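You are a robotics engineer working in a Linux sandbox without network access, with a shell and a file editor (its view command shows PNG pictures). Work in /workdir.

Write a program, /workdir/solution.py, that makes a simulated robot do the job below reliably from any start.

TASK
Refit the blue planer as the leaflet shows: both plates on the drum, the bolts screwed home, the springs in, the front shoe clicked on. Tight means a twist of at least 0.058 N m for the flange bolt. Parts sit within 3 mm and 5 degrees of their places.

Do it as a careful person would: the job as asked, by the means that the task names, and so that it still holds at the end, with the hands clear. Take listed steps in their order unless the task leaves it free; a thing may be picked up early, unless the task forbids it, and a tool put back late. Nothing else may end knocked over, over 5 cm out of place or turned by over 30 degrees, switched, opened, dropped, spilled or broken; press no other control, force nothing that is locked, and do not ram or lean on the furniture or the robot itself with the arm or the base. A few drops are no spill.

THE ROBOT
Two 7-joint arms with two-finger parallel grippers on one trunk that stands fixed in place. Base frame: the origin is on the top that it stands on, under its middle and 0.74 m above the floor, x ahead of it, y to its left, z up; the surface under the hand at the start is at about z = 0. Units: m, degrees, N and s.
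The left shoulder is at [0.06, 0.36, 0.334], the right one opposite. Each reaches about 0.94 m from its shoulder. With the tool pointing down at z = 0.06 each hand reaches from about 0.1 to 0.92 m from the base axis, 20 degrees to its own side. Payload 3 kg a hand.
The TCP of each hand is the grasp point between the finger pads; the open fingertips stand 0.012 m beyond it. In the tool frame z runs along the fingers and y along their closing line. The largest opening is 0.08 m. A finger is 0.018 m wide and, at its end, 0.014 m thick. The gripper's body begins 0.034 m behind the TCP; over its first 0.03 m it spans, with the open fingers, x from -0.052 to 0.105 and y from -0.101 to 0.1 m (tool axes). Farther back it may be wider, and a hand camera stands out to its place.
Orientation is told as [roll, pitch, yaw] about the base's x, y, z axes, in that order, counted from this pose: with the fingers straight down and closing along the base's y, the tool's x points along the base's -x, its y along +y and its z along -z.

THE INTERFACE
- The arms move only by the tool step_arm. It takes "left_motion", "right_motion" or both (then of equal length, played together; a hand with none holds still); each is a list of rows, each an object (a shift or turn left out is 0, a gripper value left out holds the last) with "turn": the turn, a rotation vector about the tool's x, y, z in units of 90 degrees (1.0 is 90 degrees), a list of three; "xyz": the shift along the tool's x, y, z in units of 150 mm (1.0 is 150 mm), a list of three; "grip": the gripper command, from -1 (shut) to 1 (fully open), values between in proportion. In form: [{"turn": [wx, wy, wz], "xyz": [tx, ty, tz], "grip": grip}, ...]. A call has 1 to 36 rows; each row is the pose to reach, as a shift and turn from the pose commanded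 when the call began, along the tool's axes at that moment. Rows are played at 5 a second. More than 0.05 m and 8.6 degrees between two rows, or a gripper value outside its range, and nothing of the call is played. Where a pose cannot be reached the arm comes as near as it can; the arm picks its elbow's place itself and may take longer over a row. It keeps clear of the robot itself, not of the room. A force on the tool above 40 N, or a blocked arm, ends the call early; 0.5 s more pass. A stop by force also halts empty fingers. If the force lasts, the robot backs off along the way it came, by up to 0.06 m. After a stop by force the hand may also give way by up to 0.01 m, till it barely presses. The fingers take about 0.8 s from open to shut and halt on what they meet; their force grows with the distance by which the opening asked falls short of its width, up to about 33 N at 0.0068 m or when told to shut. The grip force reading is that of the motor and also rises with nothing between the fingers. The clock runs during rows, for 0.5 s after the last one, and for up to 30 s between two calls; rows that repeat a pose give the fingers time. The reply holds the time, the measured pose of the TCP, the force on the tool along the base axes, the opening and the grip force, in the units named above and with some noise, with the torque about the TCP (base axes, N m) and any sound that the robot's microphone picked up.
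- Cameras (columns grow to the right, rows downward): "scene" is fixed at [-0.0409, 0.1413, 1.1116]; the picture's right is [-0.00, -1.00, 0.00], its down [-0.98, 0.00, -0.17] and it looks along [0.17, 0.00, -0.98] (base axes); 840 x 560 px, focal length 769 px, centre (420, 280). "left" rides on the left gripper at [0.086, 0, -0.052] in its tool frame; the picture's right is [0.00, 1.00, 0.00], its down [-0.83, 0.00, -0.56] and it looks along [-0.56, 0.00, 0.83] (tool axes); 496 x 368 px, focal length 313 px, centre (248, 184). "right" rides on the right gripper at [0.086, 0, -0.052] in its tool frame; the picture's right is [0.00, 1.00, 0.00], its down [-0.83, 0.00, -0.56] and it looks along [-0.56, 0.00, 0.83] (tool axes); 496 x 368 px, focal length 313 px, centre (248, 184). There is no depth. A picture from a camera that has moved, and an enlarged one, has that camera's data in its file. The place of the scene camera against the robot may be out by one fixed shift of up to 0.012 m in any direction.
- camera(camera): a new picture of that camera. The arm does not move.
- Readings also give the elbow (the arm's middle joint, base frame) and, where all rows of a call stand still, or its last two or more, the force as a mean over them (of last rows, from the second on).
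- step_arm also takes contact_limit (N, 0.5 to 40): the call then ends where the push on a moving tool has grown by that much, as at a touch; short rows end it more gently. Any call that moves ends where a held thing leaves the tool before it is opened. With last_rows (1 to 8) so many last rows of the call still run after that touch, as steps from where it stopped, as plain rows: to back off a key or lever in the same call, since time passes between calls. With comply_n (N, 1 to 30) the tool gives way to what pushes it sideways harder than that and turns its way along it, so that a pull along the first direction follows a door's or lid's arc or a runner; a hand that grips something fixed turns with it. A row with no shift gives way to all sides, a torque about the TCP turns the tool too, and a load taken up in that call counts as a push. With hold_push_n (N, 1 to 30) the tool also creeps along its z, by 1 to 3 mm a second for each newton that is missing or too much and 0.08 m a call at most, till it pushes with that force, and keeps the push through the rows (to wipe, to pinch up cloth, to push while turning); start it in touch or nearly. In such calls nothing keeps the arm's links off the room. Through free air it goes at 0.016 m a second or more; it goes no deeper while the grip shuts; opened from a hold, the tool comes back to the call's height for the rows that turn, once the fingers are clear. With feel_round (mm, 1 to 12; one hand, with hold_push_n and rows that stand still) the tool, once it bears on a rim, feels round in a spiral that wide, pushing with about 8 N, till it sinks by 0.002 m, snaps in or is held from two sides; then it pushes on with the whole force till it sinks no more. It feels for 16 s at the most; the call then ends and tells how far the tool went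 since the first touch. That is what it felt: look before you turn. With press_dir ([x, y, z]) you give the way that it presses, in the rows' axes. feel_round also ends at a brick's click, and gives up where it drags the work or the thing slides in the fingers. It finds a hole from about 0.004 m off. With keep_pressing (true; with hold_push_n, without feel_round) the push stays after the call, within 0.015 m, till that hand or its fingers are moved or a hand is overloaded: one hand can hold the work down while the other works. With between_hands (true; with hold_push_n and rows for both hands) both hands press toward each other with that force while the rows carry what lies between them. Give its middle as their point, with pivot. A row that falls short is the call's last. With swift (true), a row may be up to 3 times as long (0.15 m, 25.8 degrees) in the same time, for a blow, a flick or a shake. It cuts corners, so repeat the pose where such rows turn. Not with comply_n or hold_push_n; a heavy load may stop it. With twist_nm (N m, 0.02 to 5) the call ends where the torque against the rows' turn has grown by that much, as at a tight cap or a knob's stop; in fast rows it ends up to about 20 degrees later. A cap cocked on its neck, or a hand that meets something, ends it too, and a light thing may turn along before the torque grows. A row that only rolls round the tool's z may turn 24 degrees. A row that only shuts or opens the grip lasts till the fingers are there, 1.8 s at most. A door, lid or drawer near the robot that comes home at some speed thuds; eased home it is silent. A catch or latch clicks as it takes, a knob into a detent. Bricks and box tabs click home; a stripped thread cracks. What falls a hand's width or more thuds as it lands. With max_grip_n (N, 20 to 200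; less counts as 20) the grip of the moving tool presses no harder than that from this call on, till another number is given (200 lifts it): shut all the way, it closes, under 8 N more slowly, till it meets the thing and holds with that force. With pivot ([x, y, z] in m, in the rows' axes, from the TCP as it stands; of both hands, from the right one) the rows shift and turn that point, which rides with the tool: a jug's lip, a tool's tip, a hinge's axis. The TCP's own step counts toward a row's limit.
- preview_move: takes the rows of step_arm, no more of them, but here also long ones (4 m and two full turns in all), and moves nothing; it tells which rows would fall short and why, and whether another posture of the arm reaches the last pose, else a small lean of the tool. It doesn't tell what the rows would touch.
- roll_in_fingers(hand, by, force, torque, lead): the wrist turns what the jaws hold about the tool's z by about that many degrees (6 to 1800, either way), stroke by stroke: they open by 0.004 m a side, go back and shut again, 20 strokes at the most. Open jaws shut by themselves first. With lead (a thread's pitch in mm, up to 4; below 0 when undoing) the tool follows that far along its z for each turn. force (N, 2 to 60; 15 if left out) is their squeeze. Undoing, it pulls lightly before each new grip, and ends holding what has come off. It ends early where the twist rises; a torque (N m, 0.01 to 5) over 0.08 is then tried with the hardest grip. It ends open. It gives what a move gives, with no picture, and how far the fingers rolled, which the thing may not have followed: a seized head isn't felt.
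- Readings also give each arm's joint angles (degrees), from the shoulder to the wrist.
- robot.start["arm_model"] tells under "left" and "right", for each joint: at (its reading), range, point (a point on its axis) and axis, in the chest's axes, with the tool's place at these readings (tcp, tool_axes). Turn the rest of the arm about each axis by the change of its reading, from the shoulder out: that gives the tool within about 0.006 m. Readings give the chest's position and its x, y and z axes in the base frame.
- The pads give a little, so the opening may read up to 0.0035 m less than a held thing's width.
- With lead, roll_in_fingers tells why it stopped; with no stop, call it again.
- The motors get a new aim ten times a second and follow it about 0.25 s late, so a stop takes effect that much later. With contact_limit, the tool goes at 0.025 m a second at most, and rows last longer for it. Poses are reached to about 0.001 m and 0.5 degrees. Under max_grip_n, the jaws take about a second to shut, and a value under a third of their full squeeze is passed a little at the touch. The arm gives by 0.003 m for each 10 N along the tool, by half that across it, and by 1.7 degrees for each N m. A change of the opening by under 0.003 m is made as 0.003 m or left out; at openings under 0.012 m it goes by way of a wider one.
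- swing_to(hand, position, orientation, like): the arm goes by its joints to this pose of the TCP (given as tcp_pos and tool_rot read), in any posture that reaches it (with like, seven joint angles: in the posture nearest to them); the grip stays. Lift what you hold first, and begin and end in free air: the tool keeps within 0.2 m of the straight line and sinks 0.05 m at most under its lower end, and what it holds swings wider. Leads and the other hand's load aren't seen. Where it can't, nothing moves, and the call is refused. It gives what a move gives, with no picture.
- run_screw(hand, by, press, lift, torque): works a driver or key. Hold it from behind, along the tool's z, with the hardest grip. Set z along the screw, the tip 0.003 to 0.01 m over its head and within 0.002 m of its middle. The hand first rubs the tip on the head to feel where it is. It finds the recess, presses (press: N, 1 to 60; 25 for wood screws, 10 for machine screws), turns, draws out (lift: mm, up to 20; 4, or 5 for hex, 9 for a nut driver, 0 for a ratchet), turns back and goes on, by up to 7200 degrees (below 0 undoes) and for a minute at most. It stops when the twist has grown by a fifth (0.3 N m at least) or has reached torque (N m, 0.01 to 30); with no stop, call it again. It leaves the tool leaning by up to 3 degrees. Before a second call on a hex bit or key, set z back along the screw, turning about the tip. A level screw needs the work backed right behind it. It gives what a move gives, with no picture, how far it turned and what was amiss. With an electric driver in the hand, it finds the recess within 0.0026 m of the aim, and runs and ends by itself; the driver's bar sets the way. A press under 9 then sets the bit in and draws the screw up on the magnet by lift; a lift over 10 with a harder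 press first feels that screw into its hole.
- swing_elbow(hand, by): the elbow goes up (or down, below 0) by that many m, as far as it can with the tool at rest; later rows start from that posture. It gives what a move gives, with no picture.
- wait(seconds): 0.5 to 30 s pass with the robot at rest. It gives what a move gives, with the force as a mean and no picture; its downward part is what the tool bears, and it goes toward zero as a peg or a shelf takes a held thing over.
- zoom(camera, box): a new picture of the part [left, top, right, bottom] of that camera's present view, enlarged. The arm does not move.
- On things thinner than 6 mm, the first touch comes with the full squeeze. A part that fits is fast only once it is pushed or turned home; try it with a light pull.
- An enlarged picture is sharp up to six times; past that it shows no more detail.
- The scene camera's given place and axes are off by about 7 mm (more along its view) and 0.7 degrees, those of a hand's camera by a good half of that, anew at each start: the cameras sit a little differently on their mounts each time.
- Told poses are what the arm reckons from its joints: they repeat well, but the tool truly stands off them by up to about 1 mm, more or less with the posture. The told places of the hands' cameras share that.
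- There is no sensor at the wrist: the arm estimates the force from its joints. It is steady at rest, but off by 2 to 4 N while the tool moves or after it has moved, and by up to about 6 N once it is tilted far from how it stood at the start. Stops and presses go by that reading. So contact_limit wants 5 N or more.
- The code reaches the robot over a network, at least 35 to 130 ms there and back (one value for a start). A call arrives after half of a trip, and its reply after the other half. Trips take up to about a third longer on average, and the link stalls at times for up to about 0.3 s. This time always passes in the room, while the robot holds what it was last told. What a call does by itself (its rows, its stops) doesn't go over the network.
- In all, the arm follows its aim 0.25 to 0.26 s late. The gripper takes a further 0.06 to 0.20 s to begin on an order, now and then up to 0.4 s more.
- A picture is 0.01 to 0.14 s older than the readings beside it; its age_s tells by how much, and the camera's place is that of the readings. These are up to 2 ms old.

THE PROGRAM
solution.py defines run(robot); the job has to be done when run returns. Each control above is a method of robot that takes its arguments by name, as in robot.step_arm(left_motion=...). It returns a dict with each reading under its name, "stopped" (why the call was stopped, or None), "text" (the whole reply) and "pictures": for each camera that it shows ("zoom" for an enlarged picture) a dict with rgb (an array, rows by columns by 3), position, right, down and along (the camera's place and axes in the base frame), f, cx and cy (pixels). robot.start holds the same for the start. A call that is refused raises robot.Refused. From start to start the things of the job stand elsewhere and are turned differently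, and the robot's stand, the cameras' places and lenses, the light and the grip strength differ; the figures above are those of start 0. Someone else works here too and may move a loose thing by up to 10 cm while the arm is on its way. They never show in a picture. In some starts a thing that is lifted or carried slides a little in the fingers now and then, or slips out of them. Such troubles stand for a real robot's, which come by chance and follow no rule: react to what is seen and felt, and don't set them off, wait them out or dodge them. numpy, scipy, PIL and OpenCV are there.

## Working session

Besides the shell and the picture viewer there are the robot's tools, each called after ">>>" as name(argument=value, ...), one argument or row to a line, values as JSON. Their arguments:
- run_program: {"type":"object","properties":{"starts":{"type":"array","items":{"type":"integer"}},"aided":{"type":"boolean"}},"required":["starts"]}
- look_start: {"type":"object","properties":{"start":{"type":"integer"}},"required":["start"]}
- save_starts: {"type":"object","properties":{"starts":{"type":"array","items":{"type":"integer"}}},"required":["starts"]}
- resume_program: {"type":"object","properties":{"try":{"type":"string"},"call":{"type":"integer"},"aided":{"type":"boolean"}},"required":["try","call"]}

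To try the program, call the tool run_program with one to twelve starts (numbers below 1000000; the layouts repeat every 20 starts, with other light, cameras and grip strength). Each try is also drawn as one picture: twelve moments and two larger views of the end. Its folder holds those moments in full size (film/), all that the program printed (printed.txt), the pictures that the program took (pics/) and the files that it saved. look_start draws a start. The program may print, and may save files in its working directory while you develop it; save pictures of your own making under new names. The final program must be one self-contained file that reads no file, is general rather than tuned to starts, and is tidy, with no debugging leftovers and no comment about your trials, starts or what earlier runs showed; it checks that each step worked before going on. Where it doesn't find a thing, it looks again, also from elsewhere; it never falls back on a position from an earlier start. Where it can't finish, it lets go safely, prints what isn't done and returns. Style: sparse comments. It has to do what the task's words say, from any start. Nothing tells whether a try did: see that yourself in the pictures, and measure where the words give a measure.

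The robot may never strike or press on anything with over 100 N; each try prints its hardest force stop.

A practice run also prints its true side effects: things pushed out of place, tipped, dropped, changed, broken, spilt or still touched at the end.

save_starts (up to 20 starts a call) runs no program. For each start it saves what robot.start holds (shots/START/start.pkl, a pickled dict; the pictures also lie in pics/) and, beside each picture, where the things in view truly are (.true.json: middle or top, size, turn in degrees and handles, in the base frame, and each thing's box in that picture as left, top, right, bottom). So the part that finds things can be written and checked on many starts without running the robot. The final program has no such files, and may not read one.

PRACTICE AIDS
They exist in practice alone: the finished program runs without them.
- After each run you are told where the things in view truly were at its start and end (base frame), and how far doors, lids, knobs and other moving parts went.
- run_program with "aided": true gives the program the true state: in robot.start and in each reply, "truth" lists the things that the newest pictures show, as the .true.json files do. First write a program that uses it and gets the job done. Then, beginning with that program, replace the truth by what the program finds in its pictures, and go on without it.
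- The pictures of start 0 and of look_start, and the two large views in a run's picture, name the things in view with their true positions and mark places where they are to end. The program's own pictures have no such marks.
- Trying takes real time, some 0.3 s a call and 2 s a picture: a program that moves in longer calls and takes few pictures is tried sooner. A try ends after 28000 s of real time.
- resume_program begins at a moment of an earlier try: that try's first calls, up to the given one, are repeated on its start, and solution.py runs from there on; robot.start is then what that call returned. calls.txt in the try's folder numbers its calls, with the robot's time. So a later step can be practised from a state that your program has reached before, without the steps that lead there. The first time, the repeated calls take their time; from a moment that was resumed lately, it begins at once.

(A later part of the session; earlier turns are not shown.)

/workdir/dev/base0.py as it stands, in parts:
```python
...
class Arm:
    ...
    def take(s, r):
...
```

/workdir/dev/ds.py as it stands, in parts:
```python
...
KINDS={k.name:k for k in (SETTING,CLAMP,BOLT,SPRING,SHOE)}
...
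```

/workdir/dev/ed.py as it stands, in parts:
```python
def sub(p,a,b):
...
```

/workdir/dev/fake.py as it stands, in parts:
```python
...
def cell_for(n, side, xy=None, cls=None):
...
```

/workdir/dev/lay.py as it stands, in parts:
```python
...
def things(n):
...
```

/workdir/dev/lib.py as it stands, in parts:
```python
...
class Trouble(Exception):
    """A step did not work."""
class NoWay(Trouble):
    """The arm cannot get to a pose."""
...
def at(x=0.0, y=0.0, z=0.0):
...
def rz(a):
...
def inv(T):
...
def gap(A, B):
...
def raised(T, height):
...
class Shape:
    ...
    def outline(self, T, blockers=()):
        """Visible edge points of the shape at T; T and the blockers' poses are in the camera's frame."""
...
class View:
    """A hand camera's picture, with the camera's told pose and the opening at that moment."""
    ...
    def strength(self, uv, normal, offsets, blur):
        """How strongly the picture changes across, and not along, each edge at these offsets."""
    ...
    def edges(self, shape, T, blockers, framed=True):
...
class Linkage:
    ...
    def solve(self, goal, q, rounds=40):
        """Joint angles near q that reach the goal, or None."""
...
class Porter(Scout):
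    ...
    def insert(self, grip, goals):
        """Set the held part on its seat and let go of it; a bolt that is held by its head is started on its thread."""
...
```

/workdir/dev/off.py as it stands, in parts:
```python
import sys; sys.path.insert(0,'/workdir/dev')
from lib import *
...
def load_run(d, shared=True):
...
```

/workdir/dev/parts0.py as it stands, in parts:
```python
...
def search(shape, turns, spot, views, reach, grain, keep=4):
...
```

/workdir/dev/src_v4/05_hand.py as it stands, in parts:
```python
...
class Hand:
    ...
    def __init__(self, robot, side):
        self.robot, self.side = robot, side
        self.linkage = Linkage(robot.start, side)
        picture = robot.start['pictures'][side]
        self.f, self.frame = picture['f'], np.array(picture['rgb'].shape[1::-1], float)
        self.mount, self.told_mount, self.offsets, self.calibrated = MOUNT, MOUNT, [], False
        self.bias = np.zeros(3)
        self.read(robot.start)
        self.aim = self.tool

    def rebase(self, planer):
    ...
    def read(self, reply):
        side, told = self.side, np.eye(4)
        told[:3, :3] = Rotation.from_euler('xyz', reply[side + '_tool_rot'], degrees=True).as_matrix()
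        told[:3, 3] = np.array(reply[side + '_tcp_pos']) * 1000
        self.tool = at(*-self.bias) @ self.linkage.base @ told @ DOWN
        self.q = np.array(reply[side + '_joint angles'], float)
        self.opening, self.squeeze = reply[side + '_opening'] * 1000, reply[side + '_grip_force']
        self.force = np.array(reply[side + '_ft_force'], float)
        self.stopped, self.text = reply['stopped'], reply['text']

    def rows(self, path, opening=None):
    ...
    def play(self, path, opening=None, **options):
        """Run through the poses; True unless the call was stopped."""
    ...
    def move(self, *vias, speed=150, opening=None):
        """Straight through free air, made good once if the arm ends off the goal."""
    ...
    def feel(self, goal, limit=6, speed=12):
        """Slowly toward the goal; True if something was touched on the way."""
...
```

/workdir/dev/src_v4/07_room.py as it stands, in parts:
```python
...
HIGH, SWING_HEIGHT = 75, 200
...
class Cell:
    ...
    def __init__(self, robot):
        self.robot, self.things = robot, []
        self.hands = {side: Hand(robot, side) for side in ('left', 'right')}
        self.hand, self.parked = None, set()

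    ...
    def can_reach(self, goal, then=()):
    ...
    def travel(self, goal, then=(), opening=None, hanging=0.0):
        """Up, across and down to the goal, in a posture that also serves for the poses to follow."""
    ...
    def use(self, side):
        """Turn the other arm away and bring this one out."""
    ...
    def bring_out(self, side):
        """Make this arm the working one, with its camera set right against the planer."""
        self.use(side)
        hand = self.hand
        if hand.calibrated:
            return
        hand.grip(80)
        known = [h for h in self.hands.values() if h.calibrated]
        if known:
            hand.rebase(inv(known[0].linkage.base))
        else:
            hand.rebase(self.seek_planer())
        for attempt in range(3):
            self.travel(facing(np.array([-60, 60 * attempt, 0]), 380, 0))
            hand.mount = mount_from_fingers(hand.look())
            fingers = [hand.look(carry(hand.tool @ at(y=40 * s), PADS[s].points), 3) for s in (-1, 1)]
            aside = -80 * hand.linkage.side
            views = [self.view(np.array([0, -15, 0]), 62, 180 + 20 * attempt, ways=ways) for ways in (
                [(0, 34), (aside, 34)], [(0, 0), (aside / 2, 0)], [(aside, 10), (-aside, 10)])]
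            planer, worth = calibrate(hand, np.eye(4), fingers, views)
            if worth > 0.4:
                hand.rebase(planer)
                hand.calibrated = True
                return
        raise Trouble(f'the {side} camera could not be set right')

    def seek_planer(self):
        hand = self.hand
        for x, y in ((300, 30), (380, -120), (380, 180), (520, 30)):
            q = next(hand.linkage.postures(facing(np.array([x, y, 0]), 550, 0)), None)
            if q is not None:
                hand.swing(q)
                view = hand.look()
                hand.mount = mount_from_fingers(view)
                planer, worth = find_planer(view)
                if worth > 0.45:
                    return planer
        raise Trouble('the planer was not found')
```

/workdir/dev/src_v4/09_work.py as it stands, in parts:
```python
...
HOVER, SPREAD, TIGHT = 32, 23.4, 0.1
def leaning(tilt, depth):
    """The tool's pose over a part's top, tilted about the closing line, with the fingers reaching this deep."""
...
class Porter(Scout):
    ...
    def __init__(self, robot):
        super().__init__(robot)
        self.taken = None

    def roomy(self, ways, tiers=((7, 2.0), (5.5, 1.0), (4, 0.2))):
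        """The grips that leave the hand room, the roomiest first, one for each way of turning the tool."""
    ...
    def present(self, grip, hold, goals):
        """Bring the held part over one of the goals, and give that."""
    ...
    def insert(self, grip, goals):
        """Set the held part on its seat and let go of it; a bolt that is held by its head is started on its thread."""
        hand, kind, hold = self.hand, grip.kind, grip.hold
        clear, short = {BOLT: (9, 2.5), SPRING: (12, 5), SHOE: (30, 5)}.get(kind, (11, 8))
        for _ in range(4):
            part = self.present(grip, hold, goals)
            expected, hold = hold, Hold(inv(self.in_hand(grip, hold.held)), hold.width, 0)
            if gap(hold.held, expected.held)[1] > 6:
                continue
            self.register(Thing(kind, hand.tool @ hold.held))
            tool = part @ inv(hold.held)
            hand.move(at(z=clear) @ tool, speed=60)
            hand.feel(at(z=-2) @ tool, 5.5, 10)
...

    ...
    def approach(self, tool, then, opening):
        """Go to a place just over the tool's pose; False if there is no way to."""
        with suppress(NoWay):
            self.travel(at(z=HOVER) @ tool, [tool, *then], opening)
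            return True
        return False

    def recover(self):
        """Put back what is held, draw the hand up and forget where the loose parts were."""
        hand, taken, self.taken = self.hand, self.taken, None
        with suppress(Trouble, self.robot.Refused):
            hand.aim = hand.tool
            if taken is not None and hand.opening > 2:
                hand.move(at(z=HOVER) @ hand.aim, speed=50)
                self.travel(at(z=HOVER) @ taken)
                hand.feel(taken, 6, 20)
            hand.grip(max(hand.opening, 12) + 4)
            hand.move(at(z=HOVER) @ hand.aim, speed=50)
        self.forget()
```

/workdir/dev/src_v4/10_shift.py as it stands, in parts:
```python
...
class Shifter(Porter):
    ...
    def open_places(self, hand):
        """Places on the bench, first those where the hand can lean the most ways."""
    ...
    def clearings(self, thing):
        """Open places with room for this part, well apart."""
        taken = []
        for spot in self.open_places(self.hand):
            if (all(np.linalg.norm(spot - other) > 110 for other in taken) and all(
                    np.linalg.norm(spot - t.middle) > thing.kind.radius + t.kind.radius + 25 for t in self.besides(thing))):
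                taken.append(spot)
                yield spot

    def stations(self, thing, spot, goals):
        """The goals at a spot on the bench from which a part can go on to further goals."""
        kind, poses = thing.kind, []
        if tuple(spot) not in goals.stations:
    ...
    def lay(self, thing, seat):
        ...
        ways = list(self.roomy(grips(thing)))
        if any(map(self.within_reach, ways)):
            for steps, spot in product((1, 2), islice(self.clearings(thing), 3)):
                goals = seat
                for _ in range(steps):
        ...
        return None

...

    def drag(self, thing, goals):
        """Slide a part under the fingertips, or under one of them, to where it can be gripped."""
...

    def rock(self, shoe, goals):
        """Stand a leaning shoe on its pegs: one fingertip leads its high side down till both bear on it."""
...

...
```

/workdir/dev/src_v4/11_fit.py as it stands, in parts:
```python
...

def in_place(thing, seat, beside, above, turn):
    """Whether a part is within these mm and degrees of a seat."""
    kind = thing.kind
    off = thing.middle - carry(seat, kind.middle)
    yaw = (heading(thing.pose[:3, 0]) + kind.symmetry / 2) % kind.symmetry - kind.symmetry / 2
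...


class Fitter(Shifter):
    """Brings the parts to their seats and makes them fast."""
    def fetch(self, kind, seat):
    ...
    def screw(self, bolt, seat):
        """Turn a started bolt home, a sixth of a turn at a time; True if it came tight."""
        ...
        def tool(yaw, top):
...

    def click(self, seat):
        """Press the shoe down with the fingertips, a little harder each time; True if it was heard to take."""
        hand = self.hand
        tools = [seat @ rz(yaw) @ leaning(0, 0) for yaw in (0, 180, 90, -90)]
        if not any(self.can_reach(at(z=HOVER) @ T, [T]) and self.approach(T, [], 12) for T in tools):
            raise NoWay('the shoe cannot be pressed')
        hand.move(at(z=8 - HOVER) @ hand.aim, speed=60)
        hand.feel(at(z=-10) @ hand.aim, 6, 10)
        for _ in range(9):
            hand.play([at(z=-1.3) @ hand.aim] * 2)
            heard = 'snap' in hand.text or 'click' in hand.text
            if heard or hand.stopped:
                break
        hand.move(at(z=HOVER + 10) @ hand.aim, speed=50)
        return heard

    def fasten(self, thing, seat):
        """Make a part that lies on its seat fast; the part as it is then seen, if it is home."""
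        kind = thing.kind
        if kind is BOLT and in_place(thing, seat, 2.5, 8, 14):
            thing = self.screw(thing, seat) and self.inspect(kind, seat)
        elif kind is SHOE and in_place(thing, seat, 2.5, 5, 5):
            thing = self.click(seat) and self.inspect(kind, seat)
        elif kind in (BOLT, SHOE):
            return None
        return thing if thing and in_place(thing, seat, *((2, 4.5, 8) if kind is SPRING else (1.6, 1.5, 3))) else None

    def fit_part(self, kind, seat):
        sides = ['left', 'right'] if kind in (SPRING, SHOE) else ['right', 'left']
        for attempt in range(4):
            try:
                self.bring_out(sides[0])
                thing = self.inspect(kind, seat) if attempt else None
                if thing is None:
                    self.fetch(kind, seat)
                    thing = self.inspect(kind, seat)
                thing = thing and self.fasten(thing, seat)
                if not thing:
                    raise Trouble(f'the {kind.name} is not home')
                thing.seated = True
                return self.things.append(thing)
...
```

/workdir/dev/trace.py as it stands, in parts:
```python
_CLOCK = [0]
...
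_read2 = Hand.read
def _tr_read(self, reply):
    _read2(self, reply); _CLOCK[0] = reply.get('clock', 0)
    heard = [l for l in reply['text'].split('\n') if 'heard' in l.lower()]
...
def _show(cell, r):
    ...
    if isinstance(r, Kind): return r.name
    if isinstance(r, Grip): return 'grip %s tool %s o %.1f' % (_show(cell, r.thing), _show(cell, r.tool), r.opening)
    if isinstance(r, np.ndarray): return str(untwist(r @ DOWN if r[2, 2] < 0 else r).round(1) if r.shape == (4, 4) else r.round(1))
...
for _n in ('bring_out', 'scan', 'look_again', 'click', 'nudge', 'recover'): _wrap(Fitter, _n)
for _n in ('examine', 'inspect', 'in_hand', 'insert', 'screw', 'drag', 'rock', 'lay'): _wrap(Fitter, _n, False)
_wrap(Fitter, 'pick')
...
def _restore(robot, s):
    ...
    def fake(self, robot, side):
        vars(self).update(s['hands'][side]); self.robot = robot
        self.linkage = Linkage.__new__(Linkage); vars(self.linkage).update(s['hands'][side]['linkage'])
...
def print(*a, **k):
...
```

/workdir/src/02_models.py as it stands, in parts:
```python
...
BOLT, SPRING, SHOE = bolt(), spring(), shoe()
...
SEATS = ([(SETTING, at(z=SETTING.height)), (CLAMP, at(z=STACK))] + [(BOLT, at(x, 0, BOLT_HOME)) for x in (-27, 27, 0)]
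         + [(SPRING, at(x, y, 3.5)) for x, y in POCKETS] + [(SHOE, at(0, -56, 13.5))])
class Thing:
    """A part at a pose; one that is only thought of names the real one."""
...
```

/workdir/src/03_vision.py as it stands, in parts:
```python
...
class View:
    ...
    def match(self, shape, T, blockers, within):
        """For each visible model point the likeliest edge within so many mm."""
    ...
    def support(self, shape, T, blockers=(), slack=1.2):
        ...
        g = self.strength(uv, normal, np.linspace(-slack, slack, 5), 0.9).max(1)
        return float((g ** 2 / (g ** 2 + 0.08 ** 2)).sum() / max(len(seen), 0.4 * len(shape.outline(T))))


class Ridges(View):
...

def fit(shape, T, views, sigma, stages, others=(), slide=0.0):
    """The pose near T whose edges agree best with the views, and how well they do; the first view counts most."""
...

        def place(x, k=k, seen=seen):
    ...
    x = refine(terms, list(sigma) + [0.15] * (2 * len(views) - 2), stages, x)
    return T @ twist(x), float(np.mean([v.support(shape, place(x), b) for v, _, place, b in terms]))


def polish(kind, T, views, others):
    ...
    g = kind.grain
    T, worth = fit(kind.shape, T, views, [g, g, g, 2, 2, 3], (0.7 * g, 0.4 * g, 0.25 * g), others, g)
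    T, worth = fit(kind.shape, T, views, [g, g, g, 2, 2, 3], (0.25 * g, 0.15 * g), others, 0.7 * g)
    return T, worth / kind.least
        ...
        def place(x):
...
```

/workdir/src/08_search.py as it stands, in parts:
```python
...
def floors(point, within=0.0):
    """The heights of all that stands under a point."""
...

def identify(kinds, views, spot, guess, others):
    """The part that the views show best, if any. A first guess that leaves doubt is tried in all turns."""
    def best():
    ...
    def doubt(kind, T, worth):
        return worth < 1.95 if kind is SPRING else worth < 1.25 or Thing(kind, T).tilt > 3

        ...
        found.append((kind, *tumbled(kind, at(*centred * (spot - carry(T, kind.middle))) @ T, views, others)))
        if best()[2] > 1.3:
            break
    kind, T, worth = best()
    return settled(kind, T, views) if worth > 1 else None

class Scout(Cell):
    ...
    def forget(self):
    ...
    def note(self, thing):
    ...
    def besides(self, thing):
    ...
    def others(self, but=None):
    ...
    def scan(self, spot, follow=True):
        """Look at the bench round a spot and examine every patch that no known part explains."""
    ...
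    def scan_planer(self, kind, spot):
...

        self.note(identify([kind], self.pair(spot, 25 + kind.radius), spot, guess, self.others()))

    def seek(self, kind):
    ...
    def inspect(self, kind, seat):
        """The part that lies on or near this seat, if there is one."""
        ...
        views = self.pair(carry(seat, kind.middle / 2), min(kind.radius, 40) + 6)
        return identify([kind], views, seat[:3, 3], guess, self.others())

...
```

View /workdir/view/a.png

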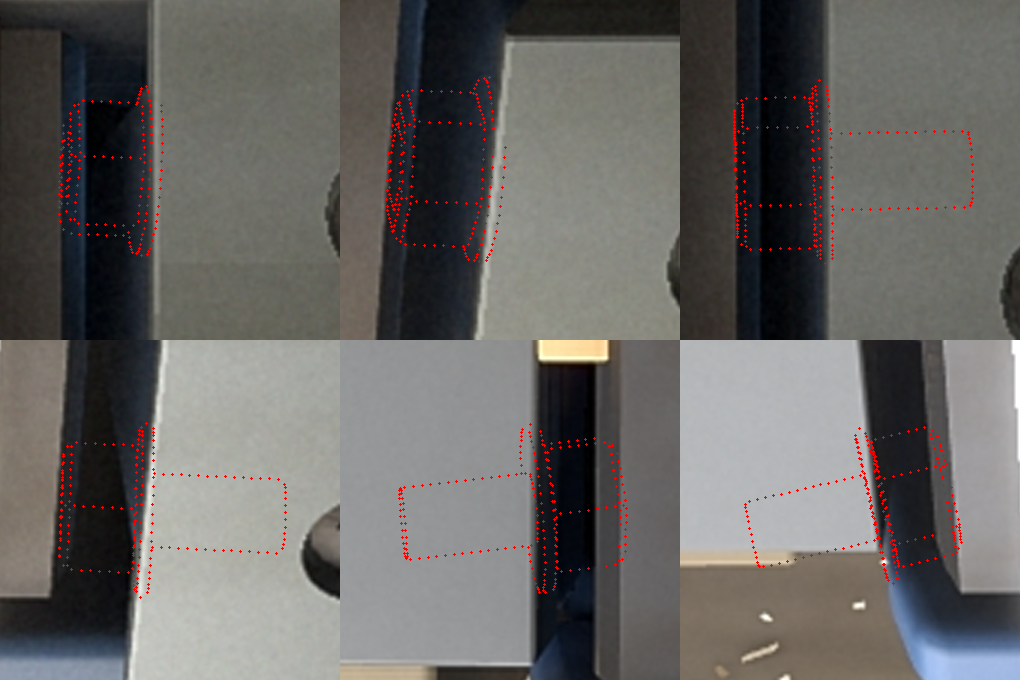

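```bash
cd /workdir && cat > dev/bal.py <<'EOF'
import lib, numpy as np
def support(self, shape, T, blockers=(), slack=1.2):
    seen, uv, normal, _ = self.edges(shape, T, blockers)
    if len(seen) < 6:
        return 0.0
    g = self.strength(uv, normal, np.linspace(-slack, slack, 5), 0.9).max(1)
    on = g ** 2 / (g ** 2 + 0.08 ** 2)
    weakest = np.linalg.eigvals(np.linalg.solve(normal.T @ normal + 1e-3*np.eye(2), normal.T @ (normal * on[:, None]))).real.min()
    return float(weakest * min(1, len(seen) / (0.4 * len(shape.outline(T)))))
lib.View.support=support
EOF
for t in t9 t11; do sed 's/^LOG=\[\]/import bal; LOG=[]/' dev/$t.py > dev/${t}b.py; done
export OMP_NUM_THREADS=1; (python3 dev/t11b.py 045_start1 045_start5 > /tmp/o0 2>&1 & python3 dev/t9b.py 0 > /tmp/o1 2>&1; wait); cat /tmp/o0 /tmp/o1 | grep -v "NO PATCH"
```

```text
045_start1 clamp on setting -> (array([-0.,  0., -1.]), 20) 0.64 ~0.85 ~1.05 7s
045_start1 bolt on clamp -> None 0.32 ~0.00 ~0.48 10s
045_start1 spring in empty -> None 0.51 ~0.42 ~0.55 8s
045_start1 top bolt drum -> None 0.35 ~0.40 ~0.00 26s
045_start1 top bolt front -> None 0.65 ~0.97 ~0.04 27s
045_start1 top spring front -> None 0.40 ~0.66 ~0.11 14s
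045_start1 top bolt sole -> None 0.23 ~0.40 ~0.01 15s
045_start1 top spring sole -> None 0.51 ~0.71 ~0.00 9s
045_start1 top clamp drum -> None 0.74 ~0.77 ~0.71 8s
045_start1 top shoe front -> None 0.62 ~0.64 ~0.85 8s
045_start1 shoe on empty -> None 0.45 ~0.78 ~0.58 3s
045_start5 clamp on setting -> None 0.69 ~0.65 ~0.79 5s
045_start5 bolt on clamp -> None 0.37 ~0.64 ~0.59 10s
045_start5 spring in empty -> None 0.58 ~0.75 ~0.74 8s
045_start5 top bolt drum -> None 0.25 ~0.31 ~0.50 27s
045_start5 top bolt front -> None 0.31 ~0.24 ~0.14 23s
045_start5 top spring front -> None 0.56 ~0.84 ~0.13 13s
045_start5 top bolt sole -> None 0.19 ~0.30 ~0.00 16s
045_start5 top spring sole -> None 0.48 ~0.70 ~0.00 9s
045_start5 top clamp drum -> None 0.50 ~1.04 ~1.00 9s
045_start5 top shoe front -> None 0.55 ~0.75 ~0.90 8s
045_start5 shoe on empty -> None 0.62 ~0.55 ~0.57 3s
 1 bolt    [-117.  144. -130.] t  0 L 14 -> bolt t  0 e[-0.  1.  1.] | sp 0.36 bo 1.48 9s
 1 spring  [ -70.  -47. -128.] t 90 L 17 -> spring t 77 e[-1. -0. -2.] | sp 1.14 bo 0.60 sp~1.23 bo~0.66 sp~1.24 bo~0.67 27s
 1 front s [-119. -182. -135.] t180 L 81 -> front s t180 e[-2. -0. -0.] | se 0.18 cl 0.18 fr 1.43 fr~1.43 7s
10 bolt    [-117.  147. -130.] t  0 L 13 -> bolt t  0 e[ 1. -1.  0.] | sp 0.63 bo 1.69 9s
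10 bolt    [-132.  123. -130.] t  0 L 13 -> bolt t  0 e[ 1. -1.  0.] | sp 0.49 bo 1.57 9s
10 spring  [-115.  -31. -138.] t  0 L 14 -> spring t  0 e[ 0. -1.  1.] | sp 2.01 2s
14 bolt    [-145.  145. -130.] t  0 L 13 -> bolt t  0 e[-0.  1. -0.] | sp 0.28 bo 1.61 8s
14 bolt    [ -96.   92. -143.] t  0 L 15 -> bolt t  0 e[-0.  1.  0.] | sp 0.45 bo 1.38 9s
14 spring  [ 148.  -60. -146.] t 90 L 16 -> spring t 90 e[-1. -1.  1.] | sp 1.53 bo 0.33 sp~1.41 13s
15 setting [ -73.  121. -119.] t134 L 46 -> setting t 46 e[ 0.  1. -0.] | se 0.47 cl 0.28 fr 0.55 fr~0.42 se~1.36 9s
15 bolt    [-184.   80. -143.] t180 L 13 -> bolt t180 e[-0.  0.  0.] | sp 0.11 bo 1.46 bo~1.46 12s
15 front s [-136. -179. -135.] t  0 L 86 -> front s t  0 e[ 0.  1. -1.] | se 0.27 cl 0.25 fr 1.41 6s
19 bolt    [-130.  121. -130.] t  0 L 13 -> bolt t  0 e[-2. -0.  1.] | sp 0.67 bo 1.57 8s
19 spring  [-112.   56. -146.] t 90 L 16 -> spring t 91 e[1. 1. 1.] | sp 1.16 bo 0.57 sp~1.17 bo~0.52 sp~1.00 bo~0.49 25s
22 setting [-134.  241. -132.] t  0 L 80 -> setting t  0 e[-0.  1.  1.] | se 1.39 cl 0.90 fr 0.60 6s
22 bolt    [-146.  145. -131.] t  0 L 14 -> bolt t  0 e[0. 0. 1.] | sp 0.63 bo 1.56 8s
22 spring  [-142.  -10. -137.] t105 L 24 -> spring t 91 e[ 2.  0. -0.] | sp 1.14 bo 0.64 sp~1.18 bo~0.66 sp~1.18 bo~0.66 21s
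24 setting [-134.  240. -132.] t  0 L 80 -> setting t  0 e[0. 1. 1.] | se 1.39 cl 0.90 fr 0.58 5s
24 bolt    [-117.  144. -131.] t  0 L 14 -> bolt t  0 e[-0.  1.  1.] | sp 0.43 bo 1.52 6s
24 bolt    [-119.   64. -144.] t180 L 13 -> bolt t179 e[ 0.  1. -0.] | sp 0.10 bo 1.21 bo~1.21 sp~0.18 bo~1.20 sp~0.16 24s
24 spring  [ -66.  -41. -126.] t  0 L 15 -> spring t  0 e[-0. -0.  1.] | sp 1.98 3s
 9 bolt    [-107.    7. -144.] t109 L 18 -> bolt t110 e[ 0.  0. -0.] | sp 0.24 bo 1.02 bo~1.31 13s
 9 front s [-133.  -88. -127.] t  0 L 89 -> front s t  0 e[ 1. -0. -1.] | se 0.26 cl 0.17 fr 1.39 6s
```

```bash
cd /workdir && cat > /tmp/e2.py <<'EOF'
import sys; sys.path.insert(0,'/workdir/dev')
from ed import sub
p='src/03_vision.py'
sub(p,'''    def support(self, shape, T, blockers=(), slack=1.2):
        """The share of the visible outline that lies on an edge."""
''','''    def support(self, shape, T, blockers=(), slack=1.2, strict=False):
        """The share of the visible outline that lies on an edge; if strict, in the direction where it is least."""
''')
sub(p,'''        return float((g ** 2 / (g ** 2 + 0.08 ** 2)).sum() / max(len(seen), 0.4 * len(shape.outline(T))))
''','''        on = g ** 2 / (g ** 2 + 0.08 ** 2)
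        share = np.linalg.eigvals(np.linalg.pinv(normal) @ (normal * on[:, None])).real.min() if strict else on.mean()
        return float(share * min(1, len(seen) / (0.4 * len(shape.outline(T)))))
''')
sub(p,"def fit(shape, T, views, sigma, stages, others=(), slide=0.0):","def fit(shape, T, views, sigma, stages, others=(), slide=0.0, strict=False):")
sub(p,"[v.support(shape, place(x), b) for","[v.support(shape, place(x), b, strict=strict) for")
sub(p,"(0.25 * g, 0.15 * g), others, 0.7 * g)","(0.25 * g, 0.15 * g), others, 0.7 * g, kind is not SPRING)")
sub(p,"    T, worth = fit(kind.shape, T, views, [g, g, g, 2, 2, 3], (0.7","    T, _ = fit(kind.shape, T, views, [g, g, g, 2, 2, 3], (0.7")
p='src/08_search.py'
sub(p,"def identify(kinds, views, spot, guess, others):","def identify(kinds, views, spot, guess, others, bar=1.0):")
sub(p,"if worth > 1 else None","if worth > bar else None")
sub(p,"spot, guess, self.others()))\n","spot, guess, self.others(), 1.15))\n")
sub(p,"seat[:3, 3], guess, self.others())","seat[:3, 3], guess, self.others(), 1.1)")
sub(p,"return worth < 1.95 if kind is SPRING else worth < 1.25 or Thing(kind, T).tilt > 3","return worth < (1.7 if kind is SPRING else 1.2) or Thing(kind, T).tilt > (8 if kind is SPRING else 3)")
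sub(p,"if best()[2] > 1.3:","if best()[2] > 1.2:")
EOF
python3 /tmp/e2.py; dev/build.sh
cat > dev/t13.py <<'EOF'
# inspect and look_again worths on recorded runs
from ds import *
from fake import *
import re
LOG=[]
_b=lib.best_of
def b(kind,*a):
    r=_b(kind,*a); LOG.append('%s%.2f'%('~' if sys._getframe(1).f_code.co_name=='tumbled' else '',r[1])); return r
lib.best_of=b
for d in sorted(sum((glob.glob('runs/%s'%a) for a in sys.argv[1:]),[])):
    if not os.path.exists(d+'/trace.txt'): continue
    allv=load_run(d,shared=False)
    vs=[v for v in allv if 'inspect' in v.tag]; c=cell_for(0,'right',cls=Fitter); out=[]
    ls=[l for l in open(d+'/trace.txt') if re.match(r' *\d+ inspect',l)]
    for k,l in enumerate(ls):
        m=re.search(r'-> (.*?)@\[(.*?)\]',l)
        if not m or len(vs)<2*k+2: continue
        kind=KINDS[m[1]]; p=np.array(m[2].split(),float)
        i=min((i for i,(q,S) in enumerate(SEATS) if q is kind),key=lambda i:np.linalg.norm(SEATS[i][1][:2,3]-p[:2]))
        c.things=[Thing(q,s) for q,s in SEATS[:i]]; c.pair=lambda *a: vs[2*k:2*k+2]; LOG.clear()
        t=c.inspect(kind,SEATS[i][1])
        out.append('%s %s%s'%(kind.name[:2],' '.join(LOG),'' if t and np.linalg.norm(t.middle-p)<0.7 and t.tilt<4 else '!%s'%(t and ((t.middle-p).round(1),round(t.tilt)),)))
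    print(d[5:],' | '.join(out),flush=True)
EOF
export OMP_NUM_THREADS=1; (python3 dev/t13.py '045_*' '035_*' > /tmp/o0 2>&1 & python3 dev/t13.py '036_*' '034_*' > /tmp/o1 2>&1; wait); cat /tmp/o0 /tmp/o1
```

```text
035_start14 se 1.37 | cl 1.40 | bo 1.50 | bo 1.45 | bo 1.56 | bo 1.55 | bo 1.55 | bo 1.53 | sp 2.06 | sp 2.10 | fr 1.43 | fr 1.43
035_start9 se 1.38 | cl 1.40 | bo 1.54 | bo 1.60 | bo 1.55 | bo 1.59 | bo 1.57 | bo 1.55 | sp 2.06 | sp 2.10 | fr 1.53 | fr 1.53
045_start0 se 1.37 | cl 1.38
045_start1 se 1.36 | cl 1.35 | bo 1.50 | bo 1.47 | bo 1.53 | sp 2.02 | sp 2.08 | fr 1.54 | fr 1.54
045_start10 se 1.38 | cl 1.41 | bo 1.56 | bo 1.61 | bo 1.58 | sp 2.17 | fr 1.40 | fr 1.38
045_start11 bo 1.45 | bo 1.55 | bo 1.46 | sp 2.05
045_start13 se 1.35 | cl 1.39 | bo 1.52
045_start2 se 1.39 | cl 1.40 | bo 1.53 | bo 1.54 | bo 1.52 | sp 2.20 | sp 2.16 | fr 1.44 | fr 1.46
045_start3 se 1.39 | cl 1.41 | bo 1.57 | bo 1.56 | bo 1.56 | sp 2.20 | sp 2.24 | fr 1.41 | fr 1.44
045_start4 se 1.37 | cl 1.40 | bo 1.57 | bo 1.58 | sp 2.10 | sp 2.14 | fr 1.37 | fr 1.40
045_start5 se 1.39 | cl 1.41 | bo 1.52 | bo 1.56 | bo 1.51 | sp 2.15 | sp 2.15 | fr 1.38 | fr 1.36
045_start6 se 1.36 | cl 1.41 | bo 1.53
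045_start7 se 1.37 | cl 1.40 | bo 1.54
045_start8 se 1.37 | cl 1.36
034_start1 se 1.37 | cl 1.35 | bo 1.48 | bo 1.52 | bo 1.55 | sp 2.05 | sp 2.07 | fr 1.54 | fr 1.54
034_start10 se 1.38 | cl 1.40 | bo 1.58 | bo 1.59 | bo 1.53 | sp 2.13 | sp 2.16 | fr 1.38 | fr 1.41
034_start11 se 1.36 | cl 1.38 | bo 1.39 | bo 1.47 | bo 1.42 | sp 2.04 | sp 2.09 | fr 1.42 | fr 1.43
034_start13 se 1.36 | cl 1.40 | bo 1.51 | bo 1.51 | bo 1.51 | sp 2.05 | fr 1.47 | fr 1.52
034_start15 se 1.37 | cl 1.40 | bo 1.53 | bo 1.53 | bo 1.53 | sp 2.12 | sp 2.18 | fr 1.47 | fr 1.49
034_start19 se 1.37 | cl 1.40 | bo 1.54 | bo 1.63 | bo 1.56 | sp 2.13 | sp 2.17 | fr 1.41 | fr 1.38
034_start2 se 1.38 | cl 1.34 | bo 1.54 | bo 1.53 | sp 2.16 | sp 2.16 | fr 1.42 | fr 1.43
034_start4 se 1.38 | cl 1.41 | bo 1.60 | bo 1.57 | bo 1.62 | sp 2.10 | sp 2.16 | fr 1.39 | fr 1.39
036_start0 
036_start12 
036_start16 
036_start18 
036_start5 
036_start6 
036_start7 
036_start8 
```

```bash
cd /workdir && cat > /tmp/e3.py <<'EOF'
import sys; sys.path.insert(0,'/workdir/dev')
from ed import sub
p='src/08_search.py'
sub(p,"self.others(), 1.15))","self.others(), 1.2))")
sub(p,"self.others(), 1.1)","self.others(), 1.2)")
p='src/07_room.py'
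sub(p,"self.hand, self.parked = None, set()","self.hand, self.parked = self.hands['right'], set()")
sub(p,'''        known = [h for h in self.hands.values() if h.calibrated]
        if known:
            hand.rebase(inv(known[0].linkage.base))
        else:
            hand.rebase(self.seek_planer())
''','''        hand.rebase(hand.linkage.base)
        known = [h for h in self.hands.values() if h.calibrated]
        hand.rebase(inv(known[0].linkage.base) if known else self.seek_planer())
''')
sub(p,"raise Trouble(f'the {side} camera could not be set right')","raise NoWay(f'the {side} camera could not be set right')")
sub(p,"raise Trouble('the planer was not found')","raise NoWay('the planer was not found')")
p='src/09_work.py'
sub(p,'''        self.taken = None

    def roomy''','''        self.taken, self.delivered, self.tried = None, False, []

    def roomy''')
sub(p,'''            part = self.present(grip, hold, goals)
''','''            part, self.delivered = self.present(grip, hold, goals), True
''')
sub(p,'''        """Go to a place just over the tool's pose; False if there is no way to."""
        with suppress(NoWay):
            self.travel(at(z=HOVER) @ tool, [tool, *then], opening)
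            return True
        return False
''','''        """Go to a place just over the tool's pose; False if there is no way to, or it was twice of no use."""
        with suppress(NoWay):
            if sum(np.less(gap(tool, T), (3, 8)).all() for T in self.tried) < 2:
                self.tried.append(tool)
                self.travel(at(z=HOVER) @ tool, [tool, *then], opening)
                return True
        return False
''')
sub(p,'''        hand, taken, self.taken = self.hand, self.taken, None
        with suppress(Trouble, self.robot.Refused):
            hand.aim = hand.tool
            if taken is not None and hand.opening > 2:
                hand.move(at(z=HOVER) @ hand.aim, speed=50)
                self.travel(at(z=HOVER) @ taken)
                hand.feel(taken, 6, 20)
            hand.grip''','''        hand, taken, self.taken = self.hand, self.taken, None
        hand.aim = hand.tool
        if taken is not None:
            with suppress(Trouble, self.robot.Refused):
                if hand.opening > 2:
                    hand.move(at(z=HOVER) @ hand.aim, speed=50)
                    self.travel(at(z=HOVER) @ taken)
                    hand.feel(taken, 6, 20)
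                    self.delivered = False
            self.lost_at = np.r_[hand.tool[:2, 3], floors(hand.tool[:3, 3]).max()]
        with suppress(Trouble, self.robot.Refused):
            hand.grip''')
p='src/10_shift.py'
sub(p,'''        for spot in self.open_places(self.hand):
            if (all(np.linalg.norm(spot - other) > 110 for other in taken) and all(
                    np.linalg.norm(spot - t.middle) > thing.kind.radius + t.kind.radius + 25 for t in self.besides(thing))):
                taken.append(spot)
                yield spot
''','''        for spot in self.open_places(self.hand):
            if all(np.linalg.norm(spot - other) > 110 for other in taken):
                if (np.linalg.norm(self.unseen - spot, axis=1) < 50).any():
                    self.scan(spot)
                if all(np.linalg.norm(spot - t.middle) > thing.kind.radius + t.kind.radius + 25
                       for t in self.besides(thing)):
                    taken.append(spot)
                    yield spot
''')
sub(p,'''        if any(map(self.within_reach, ways)):
            for steps, spot in product((1, 2), islice(self.clearings(thing), 3)):
''','''        for steps in (1, 2) if any(map(self.within_reach, ways)) else ():
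            for spot in islice(self.clearings(thing), 3):
''')
sub(p,"def drag(self, thing, goals):","def drag(self, thing, _):")
sub(p,"def rock(self, shoe, goals):","def rock(self, shoe, _):")
s=open('/workdir/src/11_fit.py').read()
s=s[:s.index('    def click')]+'''    def click(self, seat):
        """Press the shoe down with the fingertips, a little harder each time; True if it was heard to take."""
        hand = self.hand
        tools = [seat @ rz(yaw) @ leaning(0, 0) for yaw in (0, 180, 90, -90)]
        if not any(self.can_reach(at(z=HOVER) @ T, [T]) and self.approach(T, [], 12) for T in tools):
            raise NoWay('the shoe cannot be pressed')
        hand.move(at(z=8 - HOVER) @ hand.aim, speed=60)
        hand.feel(at(z=-10) @ hand.aim, 6, 10)
        for _ in range(9):
            if not hand.play([at(z=-1.3) @ hand.aim] * 2) or hand.heard_snap:
                break
        hand.move(at(z=HOVER + 10) @ hand.aim, speed=50)
        return hand.heard_snap

    def attempt(self, kind, seat):
        """Bring a part to its seat unless one is there, make it fast, and see whether it is home."""
        if not self.delivered:
            self.fetch(kind, seat)
        thing = self.inspect(kind, seat)
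        if not in_place(thing, seat, *STARTED.get(kind, HOME)):
            print(f'The {kind.name} is not on its seat.')
            self.delivered, self.lost_at = False, seat[:3, 3]
            self.forget()
            self.note(thing)
            return False
        if kind in (BOLT, SHOE):
            fast = self.screw(thing, seat) if kind is BOLT else self.click(seat)
            thing = fast and self.inspect(kind, seat)
            if not in_place(thing, seat, *HOME):
                raise Trouble(f'the {kind.name} is not home')
        thing.seated = True
        self.things.append(thing)
        return True

    def fit_part(self, kind, seat):
        """True once the part is home. Where one arm finds no way, the other has a go."""
        sides = ['left', 'right'] if kind in (SPRING, SHOE) else ['right', 'left']
        patience, self.delivered, self.tried = 15, False, []
        while patience > 0:
            patience -= 1
            try:
                self.bring_out(sides[0])
                if self.attempt(kind, seat):
                    return True
            except (Trouble, self.robot.Refused) as trouble:
                print(f'Setback: {trouble}.')
                self.recover()
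                if isinstance(trouble, NoWay):
                    sides.reverse()
                    patience -= 3
        return False


def run(robot):
    fitter = Fitter(robot)
    for done, (kind, seat) in enumerate(SEATS):
        if not fitter.fit_part(kind, seat):
            print('Not done: ' + ', '.join(kind.name for kind, _ in SEATS[done:]) + '.')
            break
    with suppress(Trouble, robot.Refused):
        fitter.hand.move(raised(fitter.hand.aim, SWING_HEIGHT))
'''
s=s.replace('''def in_place(thing, seat, beside, above, turn):
    """Whether a part is within these mm and degrees of a seat."""
    kind = thing.kind
''','''# How far a part may be beside and above its seat, and turned: when home, and when only set on it.
HOME = 1.6, 1.5, 3
STARTED = {BOLT: (2.5, 8, 14), SPRING: (2, 4.5, 8), SHOE: (2.5, 5, 5)}


def in_place(thing, seat, beside, above, turn):
    if not thing:
        return False
    kind = thing.kind
''')
open('/workdir/src/11_fit.py','w').write(s)
p='src/05_hand.py'
sub(p,"        self.bias = np.zeros(3)\n","        self.bias, self.heard_snap = np.zeros(3), False\n")
sub(p,"        self.stopped, self.text = reply['stopped'], reply['text']\n","        self.stopped = reply['stopped']\n        self.heard_snap |= 'heard: snap' in reply['text']\n")
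EOF
python3 /tmp/e3.py; grep -h -i "heard" runs/0[34]*/trace.txt | sed 's/.*\[\(.heard[^]]*\)\].*/\1/' | sort | uniq -c; grep -n "\.text\|squeeze\|\.force" src/*.py; cat runs/045_start1/calls.txt | tail -5 | cut -c1-250
```

```text
     18 'heard: snap'
     28 'heard: thud'
      1 'heard: thud, thud, thud, thud'
src/05_hand.py:27:        self.opening, self.squeeze = reply[side + '_opening'] * 1000, reply[side + '_grip_force']
src/05_hand.py:28:        self.force = np.array(reply[side + '_ft_force'], float)
356 687.4 s zoom
357 688.0 s preview_move
358 690.5 s step_arm
359 690.9 s zoom
360 694.9 s step_arm
```

```bash
cd /workdir && cat > /tmp/e4.py <<'EOF'
import sys; sys.path.insert(0,'/workdir/dev')
from ed import sub
p='src/05_hand.py'
sub(p,"        self.stopped = reply['stopped']\n        self.heard_snap |= 'heard: snap' in reply['text']\n","        self.heard_snap |= 'snap' in reply['text'].partition('heard:')[2].partition('\\n')[0]\n")
sub(p,'''        self.opening, self.squeeze = reply[side + '_opening'] * 1000, reply[side + '_grip_force']
        self.force = np.array(reply[side + '_ft_force'], float)
''','''        self.opening, self.stopped = reply[side + '_opening'] * 1000, reply['stopped']
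''')
p='dev/trace.py'
sub(p,"_read2(self, reply); _CLOCK[0]","_read2(self, reply); self.force = np.array(reply[self.side + '_ft_force'], float); _CLOCK[0]")
sub(p,"'drag', 'rock', 'lay'): _wrap","'drag', 'rock', 'lay', 'move_out', 'set_down', 'scan_planer'): _wrap")
sub(p,"vars(self).update(s['hands'][side]); self.robot = robot","self.heard_snap = False; vars(self).update(s['hands'][side]); self.robot = robot")
sub(p,"return 'grip %s tool %s o %.1f' % (_show(cell, r.thing), _show(cell, r.tool), r.opening)","return 'grip %s tool %s w %.0f o %.1f' % (_show(cell, r.thing), _show(cell, r.tool), r.hold.width, r.opening)")
EOF
python3 /tmp/e4.py; sed -i 's/STARTED/ROUGHLY/g' src/11_fit.py; cat dev/x4.py dev/snap.py; dev/build.sh dev/rec.py dev/trace.py dev/noscrew.py; python3 -m pyflakes solution.py 2>&1 | head
```

```text
def run(robot):
    c = _resumed(robot)
    c.forget()
    for kind, seat in SEATS[5:]:
        try: c.fit_part(kind, seat)
        except Trouble as t: print(t)
    c.hand.move(raised(c.hand.aim, SWING_HEIGHT))
# snap.py RUNDIR : list snapshots;  snap.py RUNDIR:i RUNDIR:i ... : write dev/state.py for resume
import sys, pickle, base64
def load(d):
    S = pickle.load(open(d + '/snaps.pkl', 'rb'))
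    calls = [l.split() for l in open(d + '/calls.txt')]
    for s in S: s['call'] = min((c for c in calls if c[3] == 'wait'), key=lambda c: abs(float(c[1]) - s['clock']))[0]
    return S
if ':' not in sys.argv[1]:
    for i, s in enumerate(load(sys.argv[1])): print(i, 'call', s['call'], s['tag'][:90])
else:
    out = []
    for a in sys.argv[1:]:
        d, i = a.split(':'); s = load(d)[int(i)]; out.append(s); print(d, 'call', s['call'], s['tag'][:60])
    open('/workdir/dev/state.py', 'w').write("""import base64 as _b64
_STATES = _pk.loads(_b64.b64decode(%r))
def _resumed(robot):
    return _restore(robot, min(_STATES, key=lambda s: abs(s['clock'] - robot.start['clock']) + sum(np.abs(h['q'] - robot.start[k + '_joint angles']).sum() for k, h in s['hands'].items())))
""" % base64.b64encode(pickle.dumps(out)))
python3.13: No module named pyflakes
```

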